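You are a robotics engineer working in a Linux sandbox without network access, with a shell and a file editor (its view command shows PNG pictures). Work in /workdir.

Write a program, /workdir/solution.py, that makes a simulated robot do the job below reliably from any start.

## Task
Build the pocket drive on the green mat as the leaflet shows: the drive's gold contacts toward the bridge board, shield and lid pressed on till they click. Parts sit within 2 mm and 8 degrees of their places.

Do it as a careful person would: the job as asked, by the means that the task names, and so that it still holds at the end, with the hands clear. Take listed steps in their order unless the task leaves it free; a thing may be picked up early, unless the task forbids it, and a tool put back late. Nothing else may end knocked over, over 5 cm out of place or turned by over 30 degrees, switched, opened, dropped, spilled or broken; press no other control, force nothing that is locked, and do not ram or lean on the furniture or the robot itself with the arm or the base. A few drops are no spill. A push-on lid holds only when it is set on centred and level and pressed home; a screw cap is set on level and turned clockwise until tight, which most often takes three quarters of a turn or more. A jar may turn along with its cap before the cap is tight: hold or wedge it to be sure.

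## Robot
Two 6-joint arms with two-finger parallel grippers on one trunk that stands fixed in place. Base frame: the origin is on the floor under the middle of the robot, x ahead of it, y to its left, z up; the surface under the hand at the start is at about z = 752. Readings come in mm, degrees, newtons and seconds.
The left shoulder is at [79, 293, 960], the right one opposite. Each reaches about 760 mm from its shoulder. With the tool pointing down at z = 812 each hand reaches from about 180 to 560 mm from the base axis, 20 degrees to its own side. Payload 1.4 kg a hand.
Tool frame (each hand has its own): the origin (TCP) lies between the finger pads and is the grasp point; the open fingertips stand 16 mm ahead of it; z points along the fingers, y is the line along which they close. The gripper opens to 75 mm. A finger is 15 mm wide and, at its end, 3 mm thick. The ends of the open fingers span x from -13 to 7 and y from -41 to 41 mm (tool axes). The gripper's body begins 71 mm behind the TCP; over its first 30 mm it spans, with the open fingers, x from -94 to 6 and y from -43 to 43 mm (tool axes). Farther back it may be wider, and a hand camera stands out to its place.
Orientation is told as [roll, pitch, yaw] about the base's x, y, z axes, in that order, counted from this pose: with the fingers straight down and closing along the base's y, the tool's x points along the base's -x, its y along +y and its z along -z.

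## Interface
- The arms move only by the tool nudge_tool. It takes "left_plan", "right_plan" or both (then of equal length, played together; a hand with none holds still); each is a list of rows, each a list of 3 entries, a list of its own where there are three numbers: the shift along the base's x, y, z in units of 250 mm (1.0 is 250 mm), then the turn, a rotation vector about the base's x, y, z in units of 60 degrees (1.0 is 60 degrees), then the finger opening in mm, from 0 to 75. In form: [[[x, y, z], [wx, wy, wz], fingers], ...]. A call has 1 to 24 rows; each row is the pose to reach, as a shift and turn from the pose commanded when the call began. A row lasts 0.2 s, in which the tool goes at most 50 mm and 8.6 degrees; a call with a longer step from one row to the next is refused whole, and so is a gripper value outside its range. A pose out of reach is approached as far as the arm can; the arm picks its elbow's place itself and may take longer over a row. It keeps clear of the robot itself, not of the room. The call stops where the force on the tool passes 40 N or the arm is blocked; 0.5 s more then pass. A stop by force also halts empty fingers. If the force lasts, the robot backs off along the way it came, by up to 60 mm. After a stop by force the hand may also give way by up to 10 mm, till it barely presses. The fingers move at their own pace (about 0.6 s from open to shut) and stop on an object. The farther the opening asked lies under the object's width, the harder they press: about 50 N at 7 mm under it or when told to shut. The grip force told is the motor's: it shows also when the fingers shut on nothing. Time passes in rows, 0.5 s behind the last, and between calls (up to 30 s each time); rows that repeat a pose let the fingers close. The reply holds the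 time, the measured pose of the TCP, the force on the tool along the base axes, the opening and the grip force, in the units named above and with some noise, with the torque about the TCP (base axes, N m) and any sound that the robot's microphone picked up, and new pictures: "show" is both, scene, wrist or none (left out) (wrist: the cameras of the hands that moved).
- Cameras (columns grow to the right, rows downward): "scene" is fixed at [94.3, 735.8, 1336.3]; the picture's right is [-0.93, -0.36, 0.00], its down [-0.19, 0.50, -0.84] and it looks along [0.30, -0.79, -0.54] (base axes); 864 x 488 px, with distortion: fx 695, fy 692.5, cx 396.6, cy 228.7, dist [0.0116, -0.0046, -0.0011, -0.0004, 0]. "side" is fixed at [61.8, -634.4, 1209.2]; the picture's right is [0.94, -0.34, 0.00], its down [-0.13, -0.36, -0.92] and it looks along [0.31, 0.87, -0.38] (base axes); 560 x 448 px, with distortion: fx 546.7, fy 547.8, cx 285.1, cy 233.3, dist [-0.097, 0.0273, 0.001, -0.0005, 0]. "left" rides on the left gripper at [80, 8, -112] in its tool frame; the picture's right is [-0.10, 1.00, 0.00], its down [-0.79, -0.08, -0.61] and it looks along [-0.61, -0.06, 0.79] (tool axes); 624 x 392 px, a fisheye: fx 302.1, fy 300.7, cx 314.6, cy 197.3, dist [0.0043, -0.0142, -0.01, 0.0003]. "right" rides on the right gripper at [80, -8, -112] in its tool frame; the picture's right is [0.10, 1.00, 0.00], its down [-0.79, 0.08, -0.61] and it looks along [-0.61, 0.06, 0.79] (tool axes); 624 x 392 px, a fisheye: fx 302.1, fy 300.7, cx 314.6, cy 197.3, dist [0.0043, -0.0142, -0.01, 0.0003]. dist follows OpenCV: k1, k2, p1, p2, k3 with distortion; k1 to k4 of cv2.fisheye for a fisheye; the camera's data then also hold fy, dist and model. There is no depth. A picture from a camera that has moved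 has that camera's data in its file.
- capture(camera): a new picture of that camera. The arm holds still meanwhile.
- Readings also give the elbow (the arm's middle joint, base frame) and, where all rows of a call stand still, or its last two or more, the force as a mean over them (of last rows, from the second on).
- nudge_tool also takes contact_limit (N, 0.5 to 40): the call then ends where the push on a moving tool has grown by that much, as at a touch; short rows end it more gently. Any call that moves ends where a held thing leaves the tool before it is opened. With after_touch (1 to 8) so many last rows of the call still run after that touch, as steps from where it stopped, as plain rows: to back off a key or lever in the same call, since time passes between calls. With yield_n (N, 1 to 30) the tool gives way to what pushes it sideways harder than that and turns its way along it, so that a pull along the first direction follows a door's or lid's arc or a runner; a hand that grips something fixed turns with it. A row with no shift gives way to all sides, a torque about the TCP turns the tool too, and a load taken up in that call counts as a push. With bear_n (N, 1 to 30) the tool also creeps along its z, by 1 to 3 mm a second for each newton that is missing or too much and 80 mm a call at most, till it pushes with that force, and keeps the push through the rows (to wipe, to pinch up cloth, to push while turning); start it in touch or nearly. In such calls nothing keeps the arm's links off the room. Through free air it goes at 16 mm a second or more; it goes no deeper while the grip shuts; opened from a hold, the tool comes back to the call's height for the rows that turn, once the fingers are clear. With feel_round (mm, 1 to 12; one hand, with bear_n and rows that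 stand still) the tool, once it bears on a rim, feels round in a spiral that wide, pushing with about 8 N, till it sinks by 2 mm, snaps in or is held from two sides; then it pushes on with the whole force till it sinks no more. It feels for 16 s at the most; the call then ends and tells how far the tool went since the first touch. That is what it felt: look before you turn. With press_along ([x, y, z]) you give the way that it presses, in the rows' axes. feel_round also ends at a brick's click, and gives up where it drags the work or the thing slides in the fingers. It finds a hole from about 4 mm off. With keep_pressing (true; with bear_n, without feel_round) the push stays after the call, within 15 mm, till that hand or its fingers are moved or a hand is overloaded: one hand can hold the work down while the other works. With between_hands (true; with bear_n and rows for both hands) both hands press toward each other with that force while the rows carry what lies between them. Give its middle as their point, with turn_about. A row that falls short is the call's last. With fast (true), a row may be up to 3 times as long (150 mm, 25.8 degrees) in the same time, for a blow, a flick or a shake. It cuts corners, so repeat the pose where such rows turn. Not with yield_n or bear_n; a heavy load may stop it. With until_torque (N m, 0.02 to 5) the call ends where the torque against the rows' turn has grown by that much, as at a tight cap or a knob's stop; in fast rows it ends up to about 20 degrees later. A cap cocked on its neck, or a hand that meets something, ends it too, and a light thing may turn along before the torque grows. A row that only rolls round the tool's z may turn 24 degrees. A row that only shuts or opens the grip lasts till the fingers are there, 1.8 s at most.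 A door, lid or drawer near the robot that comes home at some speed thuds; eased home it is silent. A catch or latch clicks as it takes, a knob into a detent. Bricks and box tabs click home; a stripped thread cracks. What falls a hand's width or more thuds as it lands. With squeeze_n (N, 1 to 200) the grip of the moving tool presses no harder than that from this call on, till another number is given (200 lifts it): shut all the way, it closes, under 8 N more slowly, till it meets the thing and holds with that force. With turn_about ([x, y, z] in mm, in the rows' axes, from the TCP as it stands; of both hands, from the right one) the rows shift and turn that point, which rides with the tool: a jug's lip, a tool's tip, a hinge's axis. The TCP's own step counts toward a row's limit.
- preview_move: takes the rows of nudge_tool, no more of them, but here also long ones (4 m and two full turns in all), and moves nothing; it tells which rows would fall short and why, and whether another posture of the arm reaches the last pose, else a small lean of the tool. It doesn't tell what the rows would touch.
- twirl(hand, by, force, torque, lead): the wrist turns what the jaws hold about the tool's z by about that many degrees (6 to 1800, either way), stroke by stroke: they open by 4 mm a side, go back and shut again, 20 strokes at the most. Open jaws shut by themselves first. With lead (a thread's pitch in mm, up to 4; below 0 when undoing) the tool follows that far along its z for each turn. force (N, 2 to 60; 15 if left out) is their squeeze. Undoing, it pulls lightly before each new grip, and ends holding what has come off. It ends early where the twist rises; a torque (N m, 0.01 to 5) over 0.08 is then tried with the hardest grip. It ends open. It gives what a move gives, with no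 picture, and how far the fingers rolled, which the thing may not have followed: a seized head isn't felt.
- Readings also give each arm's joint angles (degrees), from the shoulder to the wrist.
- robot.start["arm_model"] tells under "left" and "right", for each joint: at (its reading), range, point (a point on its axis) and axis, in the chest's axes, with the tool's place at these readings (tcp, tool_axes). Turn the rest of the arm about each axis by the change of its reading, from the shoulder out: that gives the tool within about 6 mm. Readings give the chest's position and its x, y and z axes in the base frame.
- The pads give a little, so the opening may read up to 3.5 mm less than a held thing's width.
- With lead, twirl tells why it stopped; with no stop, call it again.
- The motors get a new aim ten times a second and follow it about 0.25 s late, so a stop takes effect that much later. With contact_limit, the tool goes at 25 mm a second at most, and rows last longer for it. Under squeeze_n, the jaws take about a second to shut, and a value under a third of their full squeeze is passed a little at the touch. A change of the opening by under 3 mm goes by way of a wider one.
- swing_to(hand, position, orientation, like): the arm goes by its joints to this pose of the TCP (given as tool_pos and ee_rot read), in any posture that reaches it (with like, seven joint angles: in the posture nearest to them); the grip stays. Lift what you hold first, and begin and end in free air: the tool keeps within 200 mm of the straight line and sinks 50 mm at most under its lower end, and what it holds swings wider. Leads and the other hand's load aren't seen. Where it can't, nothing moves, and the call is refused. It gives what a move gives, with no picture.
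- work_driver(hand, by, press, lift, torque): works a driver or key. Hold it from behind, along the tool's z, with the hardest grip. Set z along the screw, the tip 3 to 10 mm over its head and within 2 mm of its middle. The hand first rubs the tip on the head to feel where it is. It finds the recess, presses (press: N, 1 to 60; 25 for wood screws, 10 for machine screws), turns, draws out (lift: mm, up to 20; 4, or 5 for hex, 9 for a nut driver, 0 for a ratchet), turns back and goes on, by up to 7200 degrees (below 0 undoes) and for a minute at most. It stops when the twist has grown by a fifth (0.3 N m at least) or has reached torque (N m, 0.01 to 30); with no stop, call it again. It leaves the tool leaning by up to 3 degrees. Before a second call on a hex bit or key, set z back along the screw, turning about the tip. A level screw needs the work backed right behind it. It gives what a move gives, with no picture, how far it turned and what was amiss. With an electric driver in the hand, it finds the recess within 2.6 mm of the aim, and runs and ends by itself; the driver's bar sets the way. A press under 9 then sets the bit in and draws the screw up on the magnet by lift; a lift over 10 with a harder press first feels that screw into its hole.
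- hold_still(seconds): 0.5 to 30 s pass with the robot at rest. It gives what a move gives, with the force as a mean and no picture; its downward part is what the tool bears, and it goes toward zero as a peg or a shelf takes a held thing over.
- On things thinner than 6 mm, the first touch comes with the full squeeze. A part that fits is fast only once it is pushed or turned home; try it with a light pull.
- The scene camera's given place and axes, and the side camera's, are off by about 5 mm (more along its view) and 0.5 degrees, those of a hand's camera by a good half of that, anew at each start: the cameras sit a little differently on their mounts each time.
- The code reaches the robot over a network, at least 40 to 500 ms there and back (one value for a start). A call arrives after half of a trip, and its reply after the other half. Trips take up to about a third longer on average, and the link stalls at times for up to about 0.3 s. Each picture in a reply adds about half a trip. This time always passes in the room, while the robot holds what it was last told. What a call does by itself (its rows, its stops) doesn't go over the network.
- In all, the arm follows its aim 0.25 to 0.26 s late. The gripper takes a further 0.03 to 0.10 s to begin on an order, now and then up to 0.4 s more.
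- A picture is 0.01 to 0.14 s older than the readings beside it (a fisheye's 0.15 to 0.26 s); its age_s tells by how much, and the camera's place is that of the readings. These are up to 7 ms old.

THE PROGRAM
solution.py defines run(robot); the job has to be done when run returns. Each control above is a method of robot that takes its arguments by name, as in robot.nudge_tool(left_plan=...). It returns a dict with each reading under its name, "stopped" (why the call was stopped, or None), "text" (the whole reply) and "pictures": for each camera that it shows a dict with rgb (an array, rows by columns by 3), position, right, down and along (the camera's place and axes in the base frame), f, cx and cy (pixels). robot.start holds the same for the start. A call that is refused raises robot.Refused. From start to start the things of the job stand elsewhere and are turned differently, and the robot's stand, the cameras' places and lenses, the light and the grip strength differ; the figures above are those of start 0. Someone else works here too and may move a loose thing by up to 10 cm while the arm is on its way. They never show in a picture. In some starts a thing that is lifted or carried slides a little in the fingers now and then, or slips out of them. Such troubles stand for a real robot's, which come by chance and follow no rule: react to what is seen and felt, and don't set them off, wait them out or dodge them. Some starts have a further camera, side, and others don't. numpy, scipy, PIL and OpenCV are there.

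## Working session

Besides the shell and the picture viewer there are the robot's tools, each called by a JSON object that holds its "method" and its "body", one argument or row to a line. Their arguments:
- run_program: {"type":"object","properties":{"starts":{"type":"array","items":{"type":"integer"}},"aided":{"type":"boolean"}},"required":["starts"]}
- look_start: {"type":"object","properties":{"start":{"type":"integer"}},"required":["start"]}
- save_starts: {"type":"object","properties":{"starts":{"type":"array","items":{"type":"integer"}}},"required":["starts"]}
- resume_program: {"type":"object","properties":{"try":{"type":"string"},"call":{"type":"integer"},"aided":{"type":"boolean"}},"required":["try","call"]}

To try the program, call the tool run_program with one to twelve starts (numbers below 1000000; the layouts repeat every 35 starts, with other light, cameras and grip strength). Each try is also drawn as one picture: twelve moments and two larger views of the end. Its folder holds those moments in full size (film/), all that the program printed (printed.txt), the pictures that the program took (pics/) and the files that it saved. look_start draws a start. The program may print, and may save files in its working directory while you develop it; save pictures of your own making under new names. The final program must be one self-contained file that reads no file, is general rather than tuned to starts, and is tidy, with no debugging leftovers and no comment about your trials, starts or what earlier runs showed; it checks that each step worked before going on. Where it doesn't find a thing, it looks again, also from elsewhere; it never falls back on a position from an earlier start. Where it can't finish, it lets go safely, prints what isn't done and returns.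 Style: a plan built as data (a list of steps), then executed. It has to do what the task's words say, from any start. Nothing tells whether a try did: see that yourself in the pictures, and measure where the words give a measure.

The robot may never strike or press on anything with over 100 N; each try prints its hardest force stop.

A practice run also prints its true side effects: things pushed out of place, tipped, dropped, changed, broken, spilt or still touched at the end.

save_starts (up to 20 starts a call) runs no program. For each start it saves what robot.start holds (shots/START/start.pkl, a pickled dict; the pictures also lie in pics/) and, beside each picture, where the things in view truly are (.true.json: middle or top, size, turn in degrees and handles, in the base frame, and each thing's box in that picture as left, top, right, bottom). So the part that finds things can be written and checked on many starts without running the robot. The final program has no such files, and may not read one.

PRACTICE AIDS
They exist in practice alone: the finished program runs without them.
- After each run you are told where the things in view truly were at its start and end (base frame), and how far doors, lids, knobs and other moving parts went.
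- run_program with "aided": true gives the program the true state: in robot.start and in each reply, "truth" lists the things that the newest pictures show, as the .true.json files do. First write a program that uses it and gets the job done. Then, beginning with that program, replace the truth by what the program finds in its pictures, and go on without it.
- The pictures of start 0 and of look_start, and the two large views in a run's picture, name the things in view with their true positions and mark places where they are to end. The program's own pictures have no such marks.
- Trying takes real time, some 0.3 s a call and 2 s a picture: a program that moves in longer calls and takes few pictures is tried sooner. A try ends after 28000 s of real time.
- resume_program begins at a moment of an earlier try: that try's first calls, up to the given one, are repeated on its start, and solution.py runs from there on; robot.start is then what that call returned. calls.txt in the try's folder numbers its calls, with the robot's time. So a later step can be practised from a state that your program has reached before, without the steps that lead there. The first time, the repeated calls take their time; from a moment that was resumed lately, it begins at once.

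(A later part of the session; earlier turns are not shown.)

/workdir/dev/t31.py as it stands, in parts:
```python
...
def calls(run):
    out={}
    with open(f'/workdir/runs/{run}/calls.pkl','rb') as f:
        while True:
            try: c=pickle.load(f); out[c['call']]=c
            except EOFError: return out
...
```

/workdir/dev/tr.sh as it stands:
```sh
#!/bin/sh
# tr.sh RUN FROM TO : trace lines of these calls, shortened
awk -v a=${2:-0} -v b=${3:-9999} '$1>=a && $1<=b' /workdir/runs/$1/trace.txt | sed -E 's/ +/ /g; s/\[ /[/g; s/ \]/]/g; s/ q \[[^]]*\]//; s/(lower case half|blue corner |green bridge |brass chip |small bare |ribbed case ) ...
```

{"method": "run_program", "body": {
  "starts": [19,12,16,21,25,6],
  "aided": true
}}

```text
start 19: the program ran to its end; ended at 633 s after 199 calls; force stops 0; side effects: none; picture: runs/022_start19/film.png
truly, at the start (base frame, mm): lower case half middle [386.0, -25.0, 758.0], turned 116.0 degrees; blue corner bumper middle [673.0, 206.0, 758.0], turned -128.0 degrees; blue corner bumper middle [434.0, 240.0, 758.0], turned -102.0 degrees; blue corner bumper middle [349.0, 66.0, 758.0], turned -12.0 degrees; blue corner bumper middle [478.0, -63.0, 758.0], turned 146.0 degrees; green bridge board middle [463.0, 136.0, 770.0], turned -77.0 degrees; small bare drive middle [531.0, 152.0, 770.0], turned -77.0 degrees; brass chip shield middle [414.0, 126.0, 769.0], turned -77.0 degrees; ribbed case lid middle [555.0, -34.0, 758.0], turned -106.0 degrees; head stack middle [425.0, 323.0, 773.0], turned -90.0 degrees; parts board middle [482.0, 141.0, 761.0], turned -77.0 degrees; parts board middle [425.0, 370.0, 764.0], turned -90.0 degrees; blue magnet yoke middle [425.0, 386.0,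 769.0], turned -90.0 degrees; silver magnet yoke middle [425.0, 428.0, 771.0], turned -90.0 degrees; donor board middle [415.0, -335.0, 770.0], turned -90.0 degrees; board rest middle [415.0, -335.0, 759.0], turned -90.0 degrees
truly, at the end (base frame, mm): lower case half middle [386.0, -25.0, 758.0], turned 116.0 degrees; blue corner bumper middle [396.0, 7.0, 761.0], turned 26.0 degrees; blue corner bumper middle [427.0, -56.0, 761.0], turned -64.0 degrees; blue corner bumper middle [354.0, -13.0, 761.0], turned 116.0 degrees; blue corner bumper middle [386.0, -76.0, 761.0], turned -154.0 degrees; green bridge board middle [367.0, 13.0, 761.0], turned 116.0 degrees; small bare drive middle [390.0, -35.0, 762.0], turned 116.0 degrees; brass chip shield middle [360.0, 9.0, 761.0], turned -63.0 degrees; ribbed case lid middle [386.0, -25.0, 765.0], turned 116.0 degrees; donor board middle [415.0, -335.0, 770.0], turned -90.0 degrees; brass thumb screw middle [390.0, -480.0, 773.0], turned -90.0 degrees; blue magnet yoke middle [425.0, 386.0, 769.0], turned -90.0 degrees; head stack middle [425.0, 323.0, 773.0], turned -90.0 degrees; silver magnet yoke middle [425.0, 428.0, 771.0], turned -90.0 degrees; board rest middle [415.0, -335.0, 759.0], turned -90.0 degrees; parts board middle [425.0, 370.0, 764.0], turned -90.0 degrees
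bumper 3 into its pocket: the bumper does not sit in the fingers as it should
The pocket drive is built.

start 12: the program ran to its end; ended at 911 s after 295 calls; force stops 0; side effects: none; picture: runs/022_start12/film.png
truly, at the start (base frame, mm): lower case half middle [423.0, -46.0, 758.0], turned -150.0 degrees; blue corner bumper middle [341.0, 287.0, 758.0], turned 69.0 degrees; blue corner bumper middle [391.0, 312.0, 758.0], turned 163.0 degrees; blue corner bumper middle [342.0, 171.0, 758.0], turned -42.0 degrees; blue corner bumper middle [626.0, 45.0, 758.0], turned -4.0 degrees; green bridge board middle [468.0, 198.0, 770.0], turned -79.0 degrees; small bare drive middle [537.0, 212.0, 770.0], turned -79.0 degrees; brass chip shield middle [419.0, 190.0, 769.0], turned -79.0 degrees; ribbed case lid middle [625.0, -63.0, 758.0], turned -129.0 degrees; donor board middle [415.0, -235.0, 770.0], turned -90.0 degrees; board rest middle [415.0, -235.0, 759.0], turned -90.0 degrees; blue magnet yoke middle [425.0, 486.0, 769.0], turned -90.0 degrees; silver magnet yoke middle [425.0, 528.0, 771.0], turned -90.0 degrees; head stack middle [425.0, 423.0, 773.0], turned -90.0 degrees; parts board middle [425.0, 470.0, 764.0], turned -90.0 degrees; white air filter middle [400.0, 650.0, 760.0], turned -100.0 degrees
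truly, at the end (base frame, mm): lower case half middle [424.0, -46.0, 758.0], turned -149.0 degrees; blue corner bumper middle [452.0, -2.0, 761.0], turned 32.0 degrees; blue corner bumper middle [476.0, -42.0, 761.0], turned -59.0 degrees; blue corner bumper middle [392.0, -39.0, 761.0], turned 121.0 degrees; blue corner bumper middle [415.0, -78.0, 761.0], turned -149.0 degrees; green bridge board middle [387.0, -68.0, 761.0], turned -149.0 degrees; small bare drive middle [433.0, -41.0, 762.0], turned -149.0 degrees; brass chip shield middle [392.0, -74.0, 761.0], turned -149.0 degrees; ribbed case lid middle [424.0, -46.0, 764.0], turned -149.0 degrees; brass thumb screw middle [390.0, -380.0, 773.0], turned -90.0 degrees; screw rest middle [390.0, -380.0, 759.0], turned -90.0 degrees; head stack middle [425.0, 423.0, 773.0], turned -90.0 degrees; blue magnet yoke middle [425.0, 486.0, 769.0], turned -90.0 degrees; parts board middle [425.0, 470.0, 764.0], turned -90.0 degrees; donor board middle [415.0, -235.0, 770.0], turned -90.0 degrees; silver magnet yoke middle [425.0, 528.0, 771.0], turned -90.0 degrees
press the shield till it clicks: the left arm fell short of its aim
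drive between the bumpers, contacts toward the board: the left arm stopped: stopped in row 10 (left hand): the held thin
stand up parts that fell or sit askew: the drive was not found
stand up parts that fell or sit askew: the left arm stopped: stopped in row 4 (left hand): the held thing left the tool;
The pocket drive is built.

start 16: the program ran to its end; ended at 2110 s after 674 calls; force stops 3, the hardest at 40 N; side effects: none; picture: runs/022_start16/film.png
truly, at the start (base frame, mm): lower case half middle [551.0, -83.0, 758.0], turned -47.0 degrees; blue corner bumper middle [439.0, -45.0, 758.0], turned -137.0 degrees; blue corner bumper middle [351.0, -12.0, 758.0], turned 62.0 degrees; blue corner bumper middle [422.0, -232.0, 758.0], turned -22.0 degrees; blue corner bumper middle [478.0, -230.0, 758.0], turned -91.0 degrees; green bridge board middle [501.0, 94.0, 770.0], turned -96.0 degrees; small bare drive middle [571.0, 88.0, 770.0], turned -96.0 degrees; brass chip shield middle [452.0, 100.0, 769.0], turned -96.0 degrees; ribbed case lid middle [423.0, -128.0, 758.0], turned -86.0 degrees; silver magnet yoke middle [375.0, 378.0, 771.0], turned -90.0 degrees; white air filter middle [350.0, 500.0, 760.0], turned -100.0 degrees; donor board middle [365.0, -385.0, 770.0], turned -90.0 degrees; blue magnet yoke middle [375.0, 336.0, 769.0], turned -90.0 degrees; board rest middle [365.0, -385.0, 759.0], turned -90.0 degrees; parts board middle [375.0, 320.0, 764.0], turned -90.0 degrees; head stack middle [375.0, 273.0, 773.0], turned -90.0 degrees
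truly, at the end (base frame, mm): lower case half middle [345.0, 93.0, 758.0], turned -61.0 degrees; blue corner bumper middle [439.0, -45.0, 758.0], turned -137.0 degrees; blue corner bumper middle [381.0, -24.0, 758.0], turned 79.0 degrees; blue corner bumper middle [422.0, -232.0, 758.0], turned -22.0 degrees; blue corner bumper middle [478.0, -230.0, 758.0], turned -91.0 degrees; green bridge board middle [366.0, 55.0, 761.0], turned -61.0 degrees; small bare drive middle [571.0, 88.0, 770.0], turned -96.0 degrees; brass chip shield middle [348.0, -104.0, 759.0], turned 145.0 degrees; ribbed case lid middle [435.0, -116.0, 758.0], turned -85.0 degrees; donor board middle [365.0, -385.0, 770.0], turned -90.0 degrees; silver magnet yoke middle [375.0, 378.0, 771.0], turned -90.0 degrees; blue magnet yoke middle [375.0, 336.0, 769.0], turned -90.0 degrees; board rest middle [365.0, -385.0, 759.0], turned -90.0 degrees; parts board middle [375.0, 320.0, 764.0], turned -90.0 degrees; head stack middle [375.0, 273.0, 773.0], turned -90.0 degrees; white air filter middle [350.0, 500.0, 760.0], turned -100.0 degrees
shield over the chip: the chip shield is not where it was
stand up parts that fell or sit askew: the fingers did not close on the chip shield as they should
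stand up parts that fell or sit askew: the fingers did not close on the chip shield as they should
stand up parts that fell or sit askew: the right arm stopped: stopped in row 22 (right hand): the held thing left the to
stand up parts that fell or sit askew: the right hand met something on its way down
stand up parts that fell or sit askew: the right arm stopped: stopped in row 8 (right hand): the force on the tool passe
stand up parts that fell or sit askew: the fingers did not close on the chip shield as they should
stand up parts that fell or sit askew: the fingers did not close on the chip shield as they should
stand up parts that fell or sit askew: the fingers did not close on the chip shield as they should
stand up parts that fell or sit askew: the fingers did not close on the chip shield as they should
stand up parts that fell or sit askew: the right arm stopped: stopped in row 8 (right hand): the force on the tool passe
stand up parts that fell or sit askew: the fingers did not close on the chip shield as they should
stand up parts that fell or sit askew: the fingers did not close on the chip shield as they should
stand up parts that fell or sit askew: the right arm stopped: stopped in row 6 (right hand): the force on the tool passe
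stand up parts that fell or sit askew: the fingers did not close on the chip shield as they should
stand up parts that fell or sit askew: the right arm stopped: stopped in row 16 (right hand): the held thing left the to
stand up parts that fell or sit askew: the fingers did not close on the chip shield as they should
stand up parts that fell or sit askew: the fingers did not close on the chip shield as they should
Not done: stand up parts that fell or sit askew; bring the case within reach; bridge board onto its pins; check the bridge board; shield over the chip; press the shield till it clicks; bumper 1 into its pocket; bumper 2 into its pocket; bumper 3 into its pocket; bumper 4 into its pocket; check the bumpers; drive between the bumpers, contacts toward the board; check the drive; lid on; press the lid till it clicks

start 21: the program ran to its end; ended at 460 s after 173 calls; force stops 0; side effects: none; picture: runs/022_start21/film.png
truly, at the start (base frame, mm): lower case half middle [615.0, 129.0, 758.0], turned 86.0 degrees; blue corner bumper middle [462.0, -18.0, 758.0], turned 169.0 degrees; blue corner bumper middle [525.0, 103.0, 758.0], turned 177.0 degrees; blue corner bumper middle [413.0, -38.0, 758.0], turned -174.0 degrees; blue corner bumper middle [467.0, 83.0, 758.0], turned -170.0 degrees; green bridge board middle [557.0, 263.0, 770.0], turned -94.0 degrees; small bare drive middle [627.0, 260.0, 770.0], turned -94.0 degrees; brass chip shield middle [507.0, 267.0, 769.0], turned -94.0 degrees; ribbed case lid middle [535.0, -120.0, 758.0], turned 45.0 degrees; donor board middle [415.0, -235.0, 770.0], turned -90.0 degrees; board rest middle [415.0, -235.0, 759.0], turned -90.0 degrees; blue magnet yoke middle [425.0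, 486.0, 769.0], turned -90.0 degrees; silver magnet yoke middle [425.0, 528.0, 771.0], turned -90.0 degrees; head stack middle [425.0, 423.0, 773.0], turned -90.0 degrees; parts board middle [425.0, 470.0, 764.0], turned -90.0 degrees; white air filter middle [400.0, 650.0, 760.0], turned -100.0 degrees
truly, at the end (base frame, mm): lower case half middle [376.0, 18.0, 758.0], turned 60.0 degrees; blue corner bumper middle [368.0, 51.0, 761.0], turned 60.0 degrees; blue corner bumper middle [408.0, 28.0, 761.0], turned -29.0 degrees; blue corner bumper middle [333.0, -10.0, 761.0], turned 150.0 degrees; blue corner bumper middle [373.0, -33.0, 761.0], turned -120.0 degrees; green bridge board middle [397.0, 55.0, 761.0], turned 60.0 degrees; small bare drive middle [370.0, 9.0, 762.0], turned 60.0 degrees; brass chip shield middle [390.0, 59.0, 761.0], turned -29.0 degrees; ribbed case lid middle [376.0, 18.0, 764.0], turned 61.0 degrees; brass thumb screw middle [390.0, -380.0, 773.0], turned -90.0 degrees; screw rest middle [390.0, -380.0, 759.0], turned -90.0 degrees; head stack middle [425.0, 423.0, 773.0], turned -90.0 degrees; blue magnet yoke middle [425.0, 486.0, 769.0], turned -90.0 degrees; parts board middle [425.0, 470.0, 764.0], turned -90.0 degrees; donor board middle [415.0, -235.0, 770.0], turned -90.0 degrees; silver magnet yoke middle [425.0, 528.0, 771.0], turned -90.0 degrees
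The pocket drive is built.

start 25: the program ran to its end; ended at 1086 s after 302 calls; force stops 14, the hardest at 40 N; side effects: none; picture: runs/022_start25/film.png
truly, at the start (base frame, mm): lower case half middle [493.0, -20.0, 758.0], turned -67.0 degrees; blue corner bumper middle [395.0, -100.0, 758.0], turned -15.0 degrees; blue corner bumper middle [378.0, 240.0, 758.0], turned 116.0 degrees; blue corner bumper middle [343.0, 31.0, 758.0], turned -26.0 degrees; blue corner bumper middle [379.0, 121.0, 758.0], turned 74.0 degrees; green bridge board middle [513.0, 204.0, 770.0], turned -103.0 degrees; small bare drive middle [581.0, 189.0, 770.0], turned -103.0 degrees; brass chip shield middle [464.0, 216.0, 769.0], turned -103.0 degrees; ribbed case lid middle [535.0, -136.0, 758.0], turned -174.0 degrees; donor board middle [365.0, -285.0, 770.0], turned -90.0 degrees; board rest middle [365.0, -285.0, 759.0], turned -90.0 degrees; head stack middle [375.0, 373.0, 773.0], turned -90.0 degrees; burnt board middle [550.0, -280.0, 756.0], turned -90.0 degrees; parts board middle [532.0, 200.0, 761.0], turned -103.0 degrees; brass thumb screw middle [340.0, -430.0, 773.0], turned -90.0 degrees; parts board middle [375.0, 420.0, 764.0], turned -90.0 degrees
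truly, at the end (base frame, mm): lower case half middle [432.0, 32.0, 758.0], turned -60.0 degrees; blue corner bumper middle [390.0, 60.0, 761.0], turned 119.0 degrees; blue corner bumper middle [424.0, -1.0, 761.0], turned -150.0 degrees; blue corner bumper middle [430.0, 83.0, 761.0], turned 30.0 degrees; blue corner bumper middle [464.0, 22.0, 761.0], turned -60.0 degrees; green bridge board middle [454.0, -6.0, 761.0], turned -61.0 degrees; small bare drive middle [622.0, 176.0, 763.0], turned -103.0 degrees; brass chip shield middle [460.0, -2.0, 761.0], turned -151.0 degrees; ribbed case lid middle [535.0, -136.0, 758.0], turned -174.0 degrees; brass thumb screw middle [340.0, -430.0, 773.0], turned -90.0 degrees; head stack middle [375.0, 373.0, 773.0], turned -90.0 degrees; screw rest middle [340.0, -430.0, 759.0], turned -90.0 degrees; donor board middle [365.0, -285.0, 770.0], turned -90.0 degrees; blue magnet yoke middle [375.0, 436.0, 769.0], turned -90.0 degrees; parts board middle [375.0, 420.0, 764.0], turned -90.0 degrees; board rest middle [365.0, -285.0, 759.0], turned -90.0 degrees
bumper 4 into its pocket: the left arm stopped: stopped in row 10 (left hand): the held thing left the tool; the command
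drive between the bumpers, contacts toward the board: the fingers did not close on the drive as they should
drive between the bumpers, contacts toward the board: the left arm stopped: stopped in row 6 (left hand): the force on t
stand up parts that fell or sit askew: the left arm stopped: stopped in row 2 (left hand): the force on the tool passed 
stand up parts that fell or sit askew: the left arm stopped: stopped in row 3 (left hand): the force on the tool passed 
drive between the bumpers, contacts toward the board: the drive is not where it was
stand up parts that fell or sit askew: the left arm stopped: stopped in row 24 (left hand): the force on the tool passed
stand up parts that fell or sit askew: the left hand met something on its way down
stand up parts that fell or sit askew: the left arm stopped: stopped in row 4 (left hand): the force on the tool passed 
drive between the bumpers, contacts toward the board: the drive is not where it was
drive between the bumpers, contacts toward the board: the drive is not where it was
drive between the bumpers, contacts toward the board: the drive is not where it was
stand up parts that fell or sit askew: the left arm stopped: stopped in row 3 (left hand): the force on the tool passed 
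stand up parts that fell or sit askew: no way was found to move the drive
stand up parts that fell or sit askew: the left arm stopped: stopped in row 16 (left hand): the force on the tool passed
stand up parts that fell or sit askew: no way was found to move the drive
stand up parts that fell or sit askew: no way was found to move the drive
stand up parts that fell or sit askew: no way was found to move the drive
Not done: stand up parts that fell or sit askew; bring the case within reach; bridge board onto its pins; check the bridge board; shield over the chip; press the shield till it clicks; bumper 1 into its pocket; bumper 2 into its pocket; bumper 3 into its pocket; bumper 4 into its pocket; check the bumpers; drive between the bumpers, contacts toward the board; check the drive; lid on; press the lid till it clicks

start 6: the program ran to its end; ended at 609 s after 207 calls; force stops 0; side effects: none; picture: runs/022_start6/film.png
truly, at the start (base frame, mm): lower case half middle [487.0, -7.0, 758.0], turned 61.0 degrees; blue corner bumper middle [594.0, 27.0, 758.0], turned -85.0 degrees; blue corner bumper middle [320.0, 60.0, 758.0], turned -160.0 degrees; blue corner bumper middle [347.0, 94.0, 758.0], turned 35.0 degrees; blue corner bumper middle [301.0, 187.0, 758.0], turned -20.0 degrees; green bridge board middle [460.0, 198.0, 770.0], turned -91.0 degrees; small bare drive middle [530.0, 198.0, 770.0], turned -91.0 degrees; brass chip shield middle [410.0, 200.0, 769.0], turned -91.0 degrees; ribbed case lid middle [361.0, -42.0, 758.0], turned 58.0 degrees; head stack middle [375.0, 373.0, 773.0], turned -90.0 degrees; parts board middle [480.0, 199.0, 761.0], turned -91.0 degrees; blue magnet yoke middle [375.0, 436.0, 769.0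], turned -90.0 degrees; parts board middle [375.0, 420.0, 764.0], turned -90.0 degrees; donor board middle [365.0, -285.0, 770.0], turned -90.0 degrees; board rest middle [365.0, -285.0, 759.0], turned -90.0 degrees; silver magnet yoke middle [375.0, 478.0, 771.0], turned -90.0 degrees
truly, at the end (base frame, mm): lower case half middle [429.0, 63.0, 758.0], turned -29.0 degrees; blue corner bumper middle [438.0, 31.0, 761.0], turned -120.0 degrees; blue corner bumper middle [377.0, 65.0, 761.0], turned 151.0 degrees; blue corner bumper middle [461.0, 71.0, 761.0], turned -30.0 degrees; blue corner bumper middle [400.0, 105.0, 761.0], turned 61.0 degrees; green bridge board middle [466.0, 41.0, 761.0], turned -30.0 degrees; small bare drive middle [420.0, 68.0, 762.0], turned -30.0 degrees; brass chip shield middle [469.0, 49.0, 761.0], turned -120.0 degrees; ribbed case lid middle [429.0, 63.0, 764.0], turned -30.0 degrees; brass thumb screw middle [340.0, -430.0, 773.0], turned -90.0 degrees; head stack middle [375.0, 373.0, 773.0], turned -90.0 degrees; screw rest middle [340.0, -430.0, 759.0], turned -90.0 degrees; parts board middle [375.0, 420.0, 764.0], turned -90.0 degrees; donor board middle [365.0, -285.0, 770.0], turned -90.0 degrees; silver magnet yoke middle [375.0, 478.0, 771.0], turned -90.0 degrees; board rest middle [365.0, -285.0, 759.0], turned -90.0 degrees
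bumper 3 into its pocket: the left arm stopped: stopped in row 7 (left hand): the held thing left the tool; the commande
The pocket drive is built.
```

```bash
cd /workdir/dev; grep -n TROUBLE ../runs/022_start16/trace.txt | head -8 | cut -c1-120; a=$(grep "===== shield over" ../runs/022_start16/trace.txt | head -1 | cut -d' ' -f1); V='search|view|update (lid|drive)' ./tr.sh 022_start16 $a $((a+32)) | head -90
```

```text
162:53 TROUBLE the chip shield is not where it was
282:90 TROUBLE the fingers did not close on the chip shield as they should
498:167 TROUBLE the fingers did not close on the chip shield as they should
628:209 TROUBLE the right arm stopped: stopped in row 22 (right hand): the held thing left the tool; the commanded pose 
709:233 TROUBLE the right hand met something on its way down
754:245 TROUBLE the right arm stopped: stopped in row 8 (right hand): the force on the tool passed its limit at 40 N (th
840:271 TROUBLE the fingers did not close on the chip shield as they should
887:281 TROUBLE the fingers did not close on the chip shield as they should
52 . l 168.90 [365.7 107.1 793.1 44.9] miss [-1. 0.4 1.] F [0.6 0.4 0.9] w 75.20 0.10 PIC 
52 update case [2.65 4.5 -3.53 0.59 1.05 0.] 31.68 0.26 0.99
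52 checked bridge board [0.22 -0.26 -0.58 0.32 0.1 -0.42] -0.44 True
52 truth bumper 439,-45 y-137 t0 z0 | bumper 351,-12 y62 t0 z0 | bumper 422,-232 y-22 t0 z0 | bumper 478,-230 y-91 t0 z0 | board in 43.4,-0.1 y0 t0 z4 | drive 571,88 y-96
52 ===== shield over the chip
52 move left chip shield [0. 0. 2.6 0. 0. 0.] [370.1 58.48 758.22 0. 0. 28.94] 1.76 True
53 . l 172.50 [449.7 97.7 790.6 84.6] miss [-0.8 -0.9 1.4] F [-0.2 -0.3 0.5] w 75.20 0.00 PIC 
53 update case [-1.16 0.39 -2.96 -0.4 0.04 -0.04] 11.65 0.24 1.00
53 not measured chip shield (0.65 1.00 False)
53 TROUBLE the chip shield is not where it was
54 . l 174.30 [450.6 98. 792.7 84.9] miss [-0.9 -0.9 1.3] F [-0.2 1.7 0.9] w 75.20 0.10 
54 ===== find the parts
54 found case True False [342.9 92.1 752.04 0. 0. -60.41]
54 found chip shield False True [450.09 99.25 766. 0. -0. 84.61]
54 found bumper True False [435.57 -44.6 752. 0. -0. -136.99]
54 found bumper True False [477.46 -229.67 752. 0. -0. -90.12]
54 found bumper True False [420.47 -232.45 752. -0. 0. -21.04]
54 found lid True False [421.19 -128.49 751.99 -0. 0. -85.61]
54 found drive True False [567.99 87.9 765.8 -0.01 -0.05 -95.55]
54 found bumper True False [346.46 -11.84 752. 0. -0. 62.25]
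54 ===== stand up parts that fell or sit askew
55 . l 176.40 [466.3 120.6 824.5 75.2] miss [0.3 -0.7 1.7] F [-0.3 0.2 1.6] w 75.20 0.00 PIC 
56 . l 182.80 [446.3 86.4 790.4 -14.7] miss [0. 0.3 1.9] F [-1. 0. 0.5] w 75.20 0.00 PIC 
57 . l 187.60 [398.9 73.4 790.4 -105.1] miss [0.2 0.3 2.1] F [0.5 1.2 1.] w 75.20 0.10 PIC 
57 update case [-0.14 -1. 0.5 -0.31 -0.16 -0.15] 2.56 0.30 0.91
57 examined (((1.00 0.00 0.00) [0.4 0.53 0.34]) ((0.00 0.00 -1.00) [0.57 0.53 0.2])) [416.34 101.93 750.81 0.33 -2.95 -9.8]
57 truth shield 418,102 y-100 t90 z0
57 move left chip shield [0. 0. 6.1 0. 0. 0.] [416. 2. 752. 0. 0. 0.] -0.72 False
58 . l 194.30 [415.7 101.9 780.1 -10.] miss [-0.2 0.2 1.9] F [-0.4 0.2 1.2] w 75.20 0.00 PIC 
58 update case [1.17 -0.77 -0.95 0.1 0.4 -0.07] 5.97 0.28 0.84
58 not measured chip shield (0.76 1.00 True)
58 pick chip shield [415.97 101.89 752. 0. 0. -9.8] moved 0.00 0.00 doubt 0.36
58 truth shield 418,102 y-100 t90 z0
59 . l 197.50 [415.3 102.3 780.5 -9.7] miss [-0.2 -0.1 0.8] F [-3. 1.1 1.1] w 25.90 0.10 
60 . l 199.20 [415.6 102.4 759. -9.9] miss [-0.4 0.7 2.1] F [0.5 -0.2 0.4] w 25.90 0.10 
61 . l 200.80 [415.1 101.9 758.4 -9.7] miss [-0.9 0.2 1.5] F [-1. 1.3 1.1] w 13.40 25.80 
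61 gripped [-0.83 -0.15 0.27 -0.16 0.13 0.15] 13.40 14.20
62 . l 202.00 [415.6 102.8 768.4 -9.6] miss [-0.5 0.9 -2.4] F [0. 0. -1.] w 13.40 25.80 PIC 
62 held chip shield [-0.36 0.2 -0. -0. -0. 0.21] 0.58 0.60
63 . l 204.90 [416.3 2.3 780.3 0.] miss [0.1 0.6 2.2] F [1.1 0. 0.3] w 13.40 26.20 PIC 
63 held chip shield [-0.23 0.3 -0. -0. -0. 0.13] 0.36 0.59
64 . l 206.70 [415.7 1.7 757.8 0.1] miss [-0.4 0.2 3.5] F [-2.4 3.2 3.9] w 13.40 26.20 
65 . l 208.60 [415.6 2.1 758. 0.1] miss [-0.5 0.6 1.8] F [0.4 -0.2 0.3] w 22.50 0.10 
66 . l 209.60 [415.7 2.3 772.9 0.1] miss [-0.5 0.6 -1.3] F [3. -1.6 -1.3] w 22.50 0.10 
67 . l 212.10 [414.9 -6.2 801.7 15.] miss [-1. 1.2 0.3] F [1. -1.5 0.3] w 74.90 0.10 PIC 
67 update case [-0.46 0.34 0.32 0.61 0.09 -0.08] 3.67 0.23 0.99
68 . l 220.80 [400.9 -27.4 790.6 -104.9] miss [-0.4 0.8 1.8] F [-1.5 1.2 0.5] w 74.90 0.10 PIC 
69 . l 222.30 [400.6 -27.3 798.2 -104.9] miss [-0.8 0.5 -2.7] F [-1.5 1.4 -0.2] w 74.90 0.00 
70 . l 226.70 [300. 387.2 944.9 2.5] miss [0.4 0.4 0.1] F [2.9 0.9 0.5] w 74.90 0.10 
71 . r 232.10 [401.5 37.4 790.9 104.8] miss [-1.3 -0.1 1.5] F [0.6 0.6 0.4] w 73.00 0.10 PIC 
71 update case [0.77 -0.3 -0.43 0.15 0.15 -0.25] 1.85 0.34 0.71
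71 examined (((1.00 0.00 0.00) [0.4 0.37 0.39]) ((0.00 0.00 -1.00) [0.64 0.23 0.3]) ((0 0 1) [0.4 0.44 0.37])) [416.1 2.06 752.04 0.3 -1.2 179.72]
71 truth shield 418,2 y-90 t90 z0
71 move right chip shield [0. 0. 6.1 0. 0. 180.] [344. -70. 752. 0. 0. -30.] -2.71 False
72 . r 239.50 [416.2 1.2 780.2 0.] miss [-0.5 -1.3 1.2] F [-4.2 -4.2 0.6] w 73.00 0.00 PIC 
72 update case [-0.04 -1.23 0.29 0.68 0.54 0.06] 6.85 0.27 0.89
72 update chip shield [-1.42 0.1 -1.14 -0.39 -0.21 0.22] 0.25 0.45 1.00
72 pick chip shield [416.46 1.89 752. 0. -0. 179.72] moved 0.53 0.00 doubt 0.23
72 truth shield 418,2 y-90 t90 z0
73 . r 243.20 [417.4 1. 778. -0.4] miss [-0.4 -1.8 -1.2] F [4.6 3.4 -1.8] w 25.80 0.10 
74 . r 245.00 [417.4 1.2 759.9 -0.3] miss [0.3 -1.6 2.2] F [-0.4 0. 1.4] w 25.80 0.00 
75 . r 247.20 [417.2 1.4 759.3 -0.4] miss [0.4 -1.6 2.] F [0.8 0.3 0.3] w 25.80 0.00 
76 . r 249.20 [417.4 2.9 758.3 -0.4] miss [0.7 -0. 1.1] F [-3.4 -2.6 0.7] w 13.80 28.50 
76 gripped [0.95 1.02 0.24 0.14 -0.29 -0.08] 13.80 14.20
77 . r 250.40 [416.5 2.9 769. -0.3] miss [-0.3 -0.3 -2.2] F [1.3 0.2 -1.6] w 13.80 28.40 PIC 
77 held chip shield [-1.38 0.02 -0. 0. 0. 0.07] 0.46 0.56
78 . r 256.00 [343.3 -69.8 793.6 149.9] miss [-0.7 -1.3 -0.7] F [-0.5 -0.7 -0.6] w 13.80 28.60 
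79 . r 257.40 [343.7 -69.1 779.7 149.9] miss [-0.3 -0.3 1.2] F [0.3 -1.2 0.6] w 13.80 28.70 PIC 
79 held chip shield [-1.37 0.1 -0. -0. 0. -0.03] 0.49 0.56
80 . r 259.20 [344.5 -69.7 757.7 149.9] miss [0.3 -0.5 2.7] F [-2.2 -1.5 5.9] w 13.80 28.40 
81 . r 261.10 [344.1 -69. 757.3 150.1] miss [-0.1 0.2 0.6] F [-1.2 -1. 1.5] w 23.60 0.10 
82 . r 262.10 [343.8 -68.6 773. 150.1] miss [-0.4 0.3 -1.7] F [0.4 0.6 -1.8] w 23.60 0.20 
83 . r 264.90 [324.3 -47.1 812.2 120.1] miss [0. -1. 1.] F [-0.1 0.3 1.8] w 75.00 0.20 PIC 
84 . r 271.10 [374.5 -45.6 791.2 30.] miss [-0.3 -0.8 2.4] F [0.1 1.1 0.6] w 75.00 0.10 PIC 
```

View /workdir/runs/022_start16/film.png

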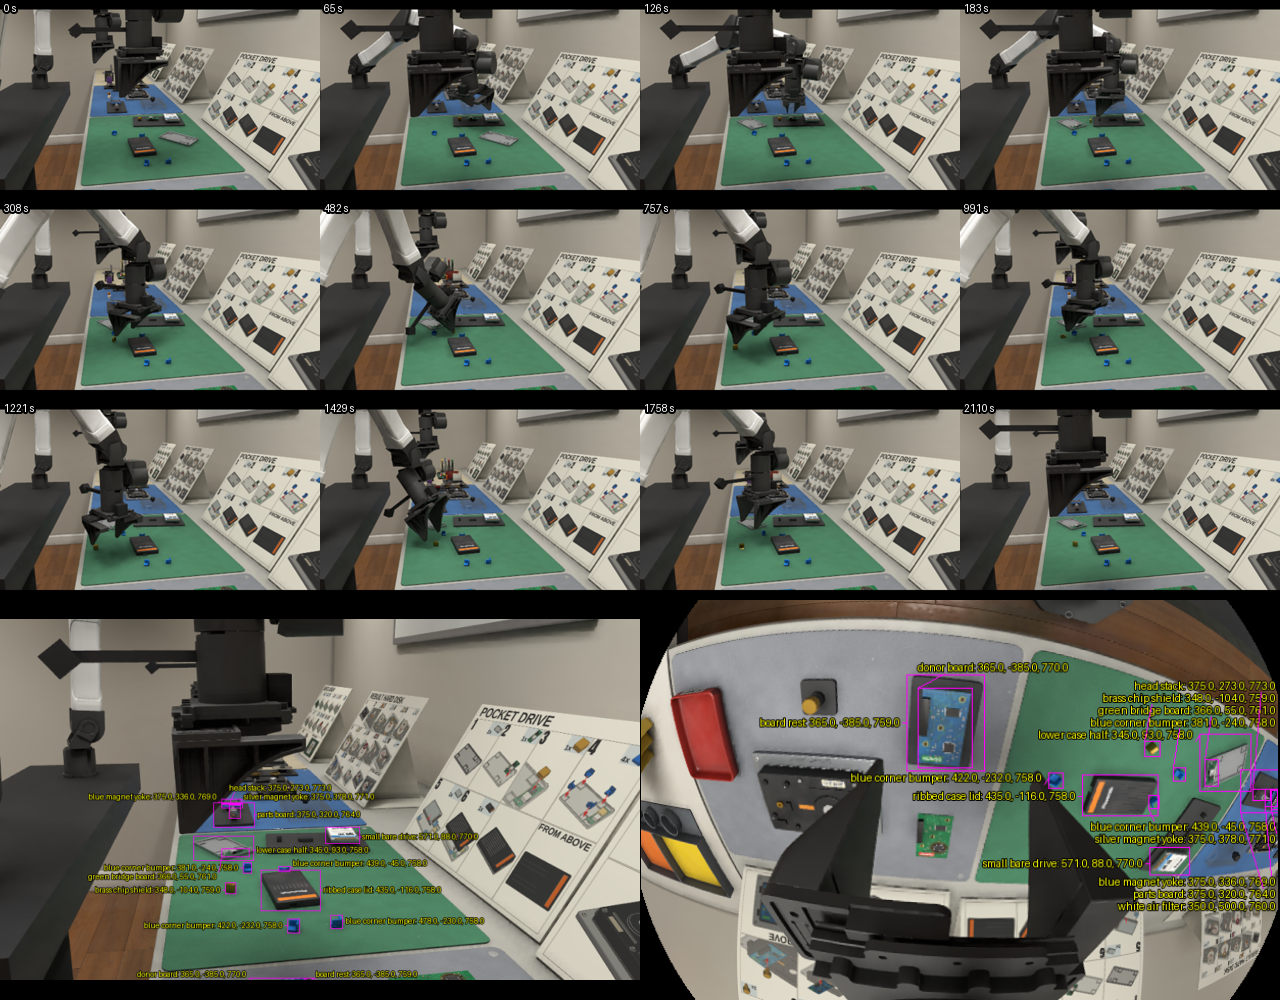

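```bash
cd /workdir/dev && cat > th.py <<'E'
"""th.py RUN WORD [from to]: history of the true place of things"""
from t31 import *
C=calls(sys.argv[1]); a,b=(map(int,sys.argv[3:5]) if len(sys.argv)>3 else (0,9999)); last=None
for n,c in C.items():
    tr=[(t['centre'],t['yaw'],t['tilt']) for t in c['reply'].get('truth') or [] if sys.argv[2] in t['name'] and 'donor' not in t['name']]
    if tr and tr!=last and a<=n<=b: print(n,c['arm'][0],c['hand'][:3,3].round(),tr)
    last=tr or last
E
python th.py 022_start16 shield 0 120;  V='search|view|update|found|held|truth|====' ./tr.sh 022_start16 17 52 | head -60; grep -E "move|examined|TROUBLE|gripped|truth" ../runs/022_start16/trace.txt | awk '$1>=83 && $1<=250' | sed -E 's/ +/ /g; s/\[ /[/g; s/\.00//g' | cut -c1-170 | uniq -f1 | head -70
```

```text
1 l [296. 378. 947.] [([452.0, 100.0, 769.0], -96.0, 0)]
38 l [329.  96. 777.] [([418.0, 102.0, 759.0], -100.0, 90)]
62 l [416. 103. 768.] [([418.0, 102.0, 769.0], -100.0, 90)]
63 l [416.   2. 780.] [([418.0, 2.0, 781.0], -90.0, 90)]
64 l [416.   2. 758.] [([418.0, 2.0, 759.0], -90.0, 90)]
76 r [417.   3. 758.] [([420.0, 3.0, 760.0], -90.0, 90)]
77 r [416.   3. 769.] [([418.0, 3.0, 770.0], -90.0, 90)]
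78 r [343. -70. 794.] [([345.0, -70.0, 794.0], 60.0, 90)]
79 r [344. -69. 780.] [([346.0, -69.0, 781.0], 60.0, 90)]
80 r [344. -70. 758.] [([347.0, -69.0, 759.0], 60.0, 90)]
103 l [346. -69. 761.] [([347.0, -68.0, 759.0], 59.0, 90)]
104 l [346. -71. 775.] [([347.0, -69.0, 772.0], 59.0, 90)]
105 l [313. -30. 782.] [([321.0, -29.0, 782.0], 120.0, 3)]
106 l [312. -31. 765.] [([320.0, -30.0, 766.0], 120.0, 2)]
107 l [313. -32. 766.] [([320.0, -30.0, 755.0], 120.0, 0)]
117 l [319. -31. 771.] [([319.0, -29.0, 767.0], 120.0, 0)]
118 l [411.  -2. 781.] [([414.0, -3.0, 779.0], 29.0, 76)]
119 l [412.   0. 766.] [([414.0, -2.0, 766.0], 26.0, 77)]
120 l [412.   1. 769.] [([403.0, -7.0, 755.0], -153.0, 180)]
17 . r 89.70 [546.7 -82.7 773.5 133.4] miss [-2.1 -0.8 -1.3] F [-0.1 0.4 0.6] w 74.90 0.20 PIC 
17 pick case [548.36 -82.14 752.01 -0. 0. -46.41] moved 0.14 0.05 doubt 0.39
18 . r 91.00 [546.9 -81.8 774.1 133.4] miss [-2. -0.7 -1.2] F [0.9 0.3 -0.3] w 74.90 0.10 
19 . r 92.80 [548.8 -80.7 756.4 133.6] miss [-0.9 0.9 2.] F [0.2 0.3 0.9] w 74.90 0.30 
20 . r 94.90 [549.1 -81.6 756.1 133.6] miss [-0.5 0.5 2.4] F [0.1 0. 0.4] w 74.90 0.10 
21 . r 97.10 [548.4 -82.4 754.2 133.6] miss [-0.8 -0.2 1.] F [-4.8 -3. 0.7] w 74.90 0.10 
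22 . r 98.50 [549.8 -82.7 754.3 133.5] miss [0.6 -0.5 1.] F [4.1 2.2 3.] w 63.00 27.10 
22 gripped [-1.42 -0.67 0.77 -0.23 0.15 -0.1] 63.00 64.00
23 . r 99.70 [548.8 -82.6 764. 133.6] miss [-0.5 -0.5 -3.2] F [-0.3 -0.8 -1.5] w 63.00 26.20 PIC 
24 . r 103.70 [341.6 92.1 776. 120.5] miss [0.7 0.1 1.5] F [-0.1 0.9 -0.5] w 63.00 27.10 PIC 
25 . r 105.90 [340.3 91.3 756.3 119.9] miss [0.2 -0.7 4.8] F [1.8 4.7 6.6] w 63.00 27.60 
26 . r 107.80 [340.1 91. 756.3 119.9] miss [0. -1.1 0.7] F [-0.6 -1.1 -0.2] w 73.00 0.00 
27 . r 108.80 [340. 91.6 771. 120.] miss [0. -0.7 -2.6] F [-0.1 1.2 -1.2] w 73.00 0.00 
28 . r 111.20 [315.1 106.4 804.3 134.8] miss [-0.3 -1.4 0.1] F [-0.3 -1.2 0.4] w 73.00 0.00 PIC 
28 move left bridge board [3.9 -7.8 6.17 0. 8. 0.] [360.76 54.91 756.21 -0. 0. -60.01] 2.03 True
29 . r 114.50 [316.3 106. 811.1 134.8] miss [0.9 -0.9 -2.7] F [-0.2 -0.6 -1.5] w 73.00 0.10 
30 . r 119.40 [303.8 -384.6 950.2 3.5] miss [1.1 -1.3 -0.5] F [3.1 -0.6 0.7] w 73.00 0.00 
31 . l 123.60 [491.3 86.9 793.8 -93.3] miss [0.5 -1. 0.3] F [0.6 -0.2 0.3] w 74.90 0.00 PIC 
31 pick bridge board [496.74 96.07 766.02 -0. 0. -94.76] moved 1.87 1.16 doubt 0.37
32 . l 125.80 [489.3 88.7 792.6 -93.3] miss [-0.5 0.1 -0.7] F [3. -1.5 0.1] w 24.60 0.00 
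33 . l 127.60 [488.1 92.8 774.1 -94.9] miss [-0.5 -0.1 1.5] F [-1.4 1.6 0.8] w 24.60 0.10 
34 . l 129.80 [489.1 92.3 774.5 -94.9] miss [0.3 -0.5 2.3] F [-1.6 0.8 1.5] w 24.60 0.00 
35 . l 132.10 [488.7 93.1 773.6 -94.9] miss [0.1 0. 1.8] F [2. -0.9 -0.7] w 24.60 0.10 
36 . l 133.40 [489.5 92.6 772.7 -94.6] miss [0.8 -0.3 1.] F [-0.6 -0.2 0.] w 11.20 28.00 
36 gripped [0.05 0.83 0.57 0.25 -0.18 0.15] 11.20 12.15
37 . l 134.70 [488.5 93.7 783.2 -94.7] miss [-0.3 0.4 -2.5] F [1.1 -0.2 -0.3] w 11.20 27.70 PIC 
38 . l 137.50 [329.3 96. 777.5 -59.] miss [0.7 0.6 1.7] F [0.3 0.2 1.1] w 11.20 27.60 PIC 
39 . l 140.10 [327.6 96.3 757.2 -60.] miss [0. 0.7 1.2] F [0.2 0.4 2.5] w 11.20 27.50 PIC 
40 . l 141.10 [327.5 96. 756.9 -60.1] miss [-0.1 0.5 2.9] F [-0.4 1. 4.2] w 11.20 28.00 PIC 
41 . l 142.10 [327.9 96.3 756.2 -60.] miss [0.3 0.8 4.2] F [0.2 -0.8 7.7] w 11.20 27.70 PIC 
41 touch [-0.32 -0.09 -3.99 0.05 -0.03 0.06] pressing 2.70 grip off by -3.43
42 . l 144.30 [326.4 95.7 757. -60.3] miss [-0.8 0.4 0.9] F [-1.4 1.8 0.7] w 19.10 0.10 
43 . l 146.50 [327.9 96.2 761.7 -60.] miss [0. 0.8 2.] F [-1.1 -0.6 0.7] w 19.10 0.00 
44 . l 147.70 [327.2 96. 761.1 -59.7] miss [-0.7 0.7 1.5] F [-2.3 1.8 0.5] w 11.00 27.70 
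44 gripped [-0.75 -0.65 0.57 0.04 0.07 0.11] 11.00 12.15
45 . l 148.80 [328. 95.8 772. -59.7] miss [0. 0.2 -1.7] F [0.4 -0.6 -1.5] w 11.00 28.10 PIC 
46 . l 151.40 [328.7 94.7 759.9 -60.4] miss [0.2 0.7 3.9] F [0.9 -1.1 8.2] w 11.00 28.20 PIC 
46 touch [0.44 0.47 -0.92 0. -0.16 0.11] pressing 2.27 grip off by -0.24
47 . l 154.60 [355.1 47.9 770.8 -60.6] miss [0.5 0.6 1.8] F [0.5 0.5 1.8] w 11.00 27.90 PIC 
47 hover [-0.04 1.23 7.4 0.06 -0.02 0.1]
48 . l 157.70 [354.2 48.2 763. -60.7] miss [-0.2 0.8 2.7] F [-0.9 0.5 1.8] w 11.00 28.00 PIC 
48 landed bridge board [-0.35 -0.28 0.58 0.11 0.1 0.08] pressing 1.01
49 . l 159.80 [353.8 47.7 762.9 -60.9] miss [-0.5 0.3 1.4] F [-1. -0.9 0.1] w 16.90 0.10 
50 . l 160.80 [353.9 48.4 777.6 -60.9] miss [-0.7 0.6 -1.9] F [0.5 0.6 -1.4] w 16.90 0.10 
51 . l 163.60 [354.2 64.4 793.5 -45.2] miss [0.2 0.9 1.5] F [-0.1 2.2 0.6] w 75.20 0.20 PIC 
51 checked bridge board [0.52 -0.02 -0.53 1.83 -1.57 0.1] 0.48 False
52 . l 168.90 [365.7 107.1 793.1 44.9] miss [-1. 0.4 1.] F [0.6 0.4 0.9] w 75.20 0.10 PIC 
52 checked bridge board [0.22 -0.26 -0.58 0.32 0.1 -0.42] -0.44 True
52 move left chip shield [0. 0. 2.6 0. 0. 0.] [370.1 58.48 758.22 0. 0. 28.94] 1.76 True
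85 examined (((0 0 -1) [0.42 0.33 0.2 ]) ((1 0 0) [0.46 0.56 0.37]) ((0 0 1) [0.55 0.52 0.65])) [349.59 -73.74 773.42 -27.45 -40.04 59.04]
85 truth shield 347,-69 y60 t90 z0
85 move right chip shield [0. 0. 5.59 0. -38. 0. ] [290. -106. 758.99 41.61 72.07 -49.59] 20.96 False
86 pick chip shield [347.61 -72.38 772.34 0. 0. 59.04] moved 0 0 doubt 0.42
86 truth shield 347,-69 y60 t90 z0
90 gripped [-0.05 -0.38 -0.29 -0.2 -0.1 -0.05] 0 14.20
90 TROUBLE the fingers did not close on the chip shield as they should
97 examined (((0 0 -1) [0.32 0.2 0.51]) ((1 0 0) [0.37 0.21 0.55])) [345.35 -68.2 756. 17.04 22.29 -119.38]
97 truth shield 347,-69 y60 t90 z0
97 move left chip shield [0. 0. 5.59 29.75 -29.75 86.39] [308. -34. 758.99 -72.07 41.61 -49.59] 20.96 False
100 pick chip shield [345.44 -69.5 755.42 4.02 -7.65 -121.45] moved 1.19 7.46 doubt 0.39
100 truth shield 347,-69 y60 t90 z0
103 gripped [0.42 0.62 -0.34 0.1 -0.02 0.36] 13.70 14.20
112 examined (((0 0 -1) [0.28 0.33 0.34]) ((0 0 1) [0.35 0.37 0.39]) ((1 0 0) [0.41 0.4 0.41])) [317.27 -29.47 751.69 7.78 5.81 120.9 ]
112 truth shield 320,-30 y120 t0 z0
112 move left chip shield [0. 0. 5.59 58.6 -0. 170.19] [416. 2. 758.99 20.91 -78.04 24.92] 20.64 False
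113 pick chip shield [317.83 -30.15 752.33 4.06 -1.49 119.94] moved 0.93 6.21 doubt 0.25
113 truth shield 320,-30 y120 t0 z0
116 gripped [0.63 0.46 -0.24 0.09 -0.05 -0.14] 13.80 14.20
128 examined (((0 0 1) [0.57 0.52 0.44]) ((0 0 -1) [0.58 0.34 0.29]) ((1 0 0) [0.63 0.4 0.41])) [400.91 -7.11 752.56 2.52 -1.19 27.03]
128 truth shield 403,-7 y-153 t180 z0
128 move left chip shield [0. 0. 5.59 -29.75 -29.75 -86.39] [416. 2. 758.99 72.07 -41.61 -49.59] 20.69 False
131 pick chip shield [400.69 -8.74 752.01 0. 0. 26.47] moved 1.49 0.56 doubt 0.63
131 truth shield 403,-7 y-153 t180 z0
135 gripped [0.77 0.49 -0.56 0.12 -0.04 0.07] 13.10 14.20
147 examined (((0 0 -1) [0.21 0.47 0.31]) ((0 0 1) [0.24 0.51 0.49]) ((1 0 0) [0.27 0.47 0.36])) [412.06 -1.96 757.76 18.61 -29.45 118.36]
147 truth shield 413,-3 y119 t90 z0
147 move right chip shield [0. 0. 5.59 -29.75 -29.75 -86.39] [344. -106. 758.99 78.04 20.91 24.92] 20.48 False
148 pick chip shield [409.32 -4.19 756.5 -4.16 -7.14 119.2 ] moved 1.86 6.93 doubt 0.32
148 truth shield 413,-3 y119 t90 z0
151 gripped [-0.16 -1.08 -0.17 -0.2 -0.09 -0.07] 13.50 14.20
161 examined (((0 0 -1) [0.52 0.26 0.32]) ((1 0 0) [0.62 0.39 0.4 ]) ((0 0 1) [0.71 0.43 0.42])) [344.5 -108.18 757.07 2.79 -0.81 33.12]
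161 truth shield 348,-108 y32 t178 z10
161 move right chip shield [0. 0. 5.59 29.75 -29.75 86.39] [290. -124. 758.99 -80. 0. 0. ] 20.94 False
163 pick chip shield [345.04 -112.66 754.63 -0.82 -0.6 32.53] moved 5.13 3.44 doubt 0.27
163 truth shield 348,-108 y32 t178 z10
167 gripped [0.74 -0.4 0.29 -0.18 -0.11 -0.21] 0 14.20
167 TROUBLE the fingers did not close on the chip shield as they should
173 examined (((0 0 -1) [0.35 0.32 0.21]) ((0 0 1) [0.5 0.51 0.5 ]) ((1 0 0) [0.49 0.46 0.47])) [341.45 -102.69 751.94 1.48 1.2 171. ]
173 truth shield 348,-108 y32 t178 z10
173 move right chip shield [0. 0. 5.59 -29.75 -29.75 -86.39] [344. -106. 758.99 78.04 20.91 24.92] 20.06 False
174 pick chip shield [341.31 -102.86 752. 0. 0. 171.22] moved 0.22 0.21 doubt 0.29
174 truth shield 348,-108 y32 t178 z10
178 gripped [0.74 0.55 -0.09 -0.07 -0.08 0.17] 13.20 14.20
188 examined (((1 0 0) [0.37 0.44 0.24]) ((0 0 -1) [0.6 0.48 0.65])) [347.73 -109.27 753.17 1.66 0.32 124.09]
188 truth shield 349,-109 y-147 t90 z0
188 move right chip shield [0. 0. 6.1 0. 0. 0. ] [326. -52. 752. 0. 0. 60.] -2.98 False
190 pick chip shield [347.28 -109.62 752. 0. -0. 123.76] moved 0.51 0.33 doubt 0.66
190 truth shield 349,-109 y-147 t90 z0
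193 gripped [-0.31 0.68 -0.43 0.06 0.02 -0.12] 13.40 14.20
202 examined (((0 0 -1) [0.33 0.25 0.41]) ((1 0 0) [0.42 0.34 0.37]) ((0 0 1) [0.55 0.56 0.76])) [327.24 -52.92 761.18 -26.61 14.3 58.92]
202 truth shield 329,-52 y150 t90 z0
202 move right chip shield [0. 0. 5.59 0. -38. 0. ] [290. -106. 758.99 41.61 72.07 -49.59] 20.96 False
203 pick chip shield [324.78 -56.12 758.35 3.95 -6.3 60.73] moved 6.12 7.34 doubt 0.31
203 truth shield 329,-52 y150 t90 z0
207 gripped [1.1 -0.19 -0.02 -0.01 -0.32 0.08] 13.30 14.20
209 TROUBLE the right arm stopped: stopped in row 22 (right hand): the held thing left the tool; the commanded pose is now the measured one
216 examined (((0 0 -1) [0.36 0.29 0.23]) ((1 0 0) [0.5 0.47 0.45]) ((0 0 1) [0.52 0.47 0.47])) [296.41 -111.4 752.58 1.33 -0.08 31.62]
216 truth shield 298,-112 y32 t180 z0
216 move right chip shield [0. 0. 5.59 29.75 -29.75 86.39] [290. -124. 758.99 -80. 0. 0. ] 20.35 False
217 pick chip shield [295.29 -111.74 752. -0. -0. 32.15] moved 1.15 0.53 doubt 0.51
217 truth shield 298,-112 y32 t180 z0
220 gripped [0.2 0.14 -0.07 -0.11 0.09 -0.15] 13.50 14.20
229 examined (((1 0 0) [0.28 0.54 0.28]) ((0 0 -1) [0.33 0.54 0.43])) [289.82 -116.52 750.95 0.68 -1.12 -91.68]
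229 truth shield 291,-118 y-1 t90 z0
229 move right chip shield [0. 0. 6.1 0. 40. 0. ] [326. -88. 755.15 41.61 -72.07 49.59] 22.60 False
231 pick chip shield [288.76 -116.96 752. 0. 0. -91.27] moved 0.99 0.41 doubt 0.98
231 truth shield 291,-118 y-1 t90 z0
233 TROUBLE the right hand met something on its way down
240 examined (((1 0 0) [0.26 0.6 0.27]) ((0 0 -1) [0.32 0.47 0.44])) [289.79 -116.79 751.18 1.08 1.46 -90.32]
```

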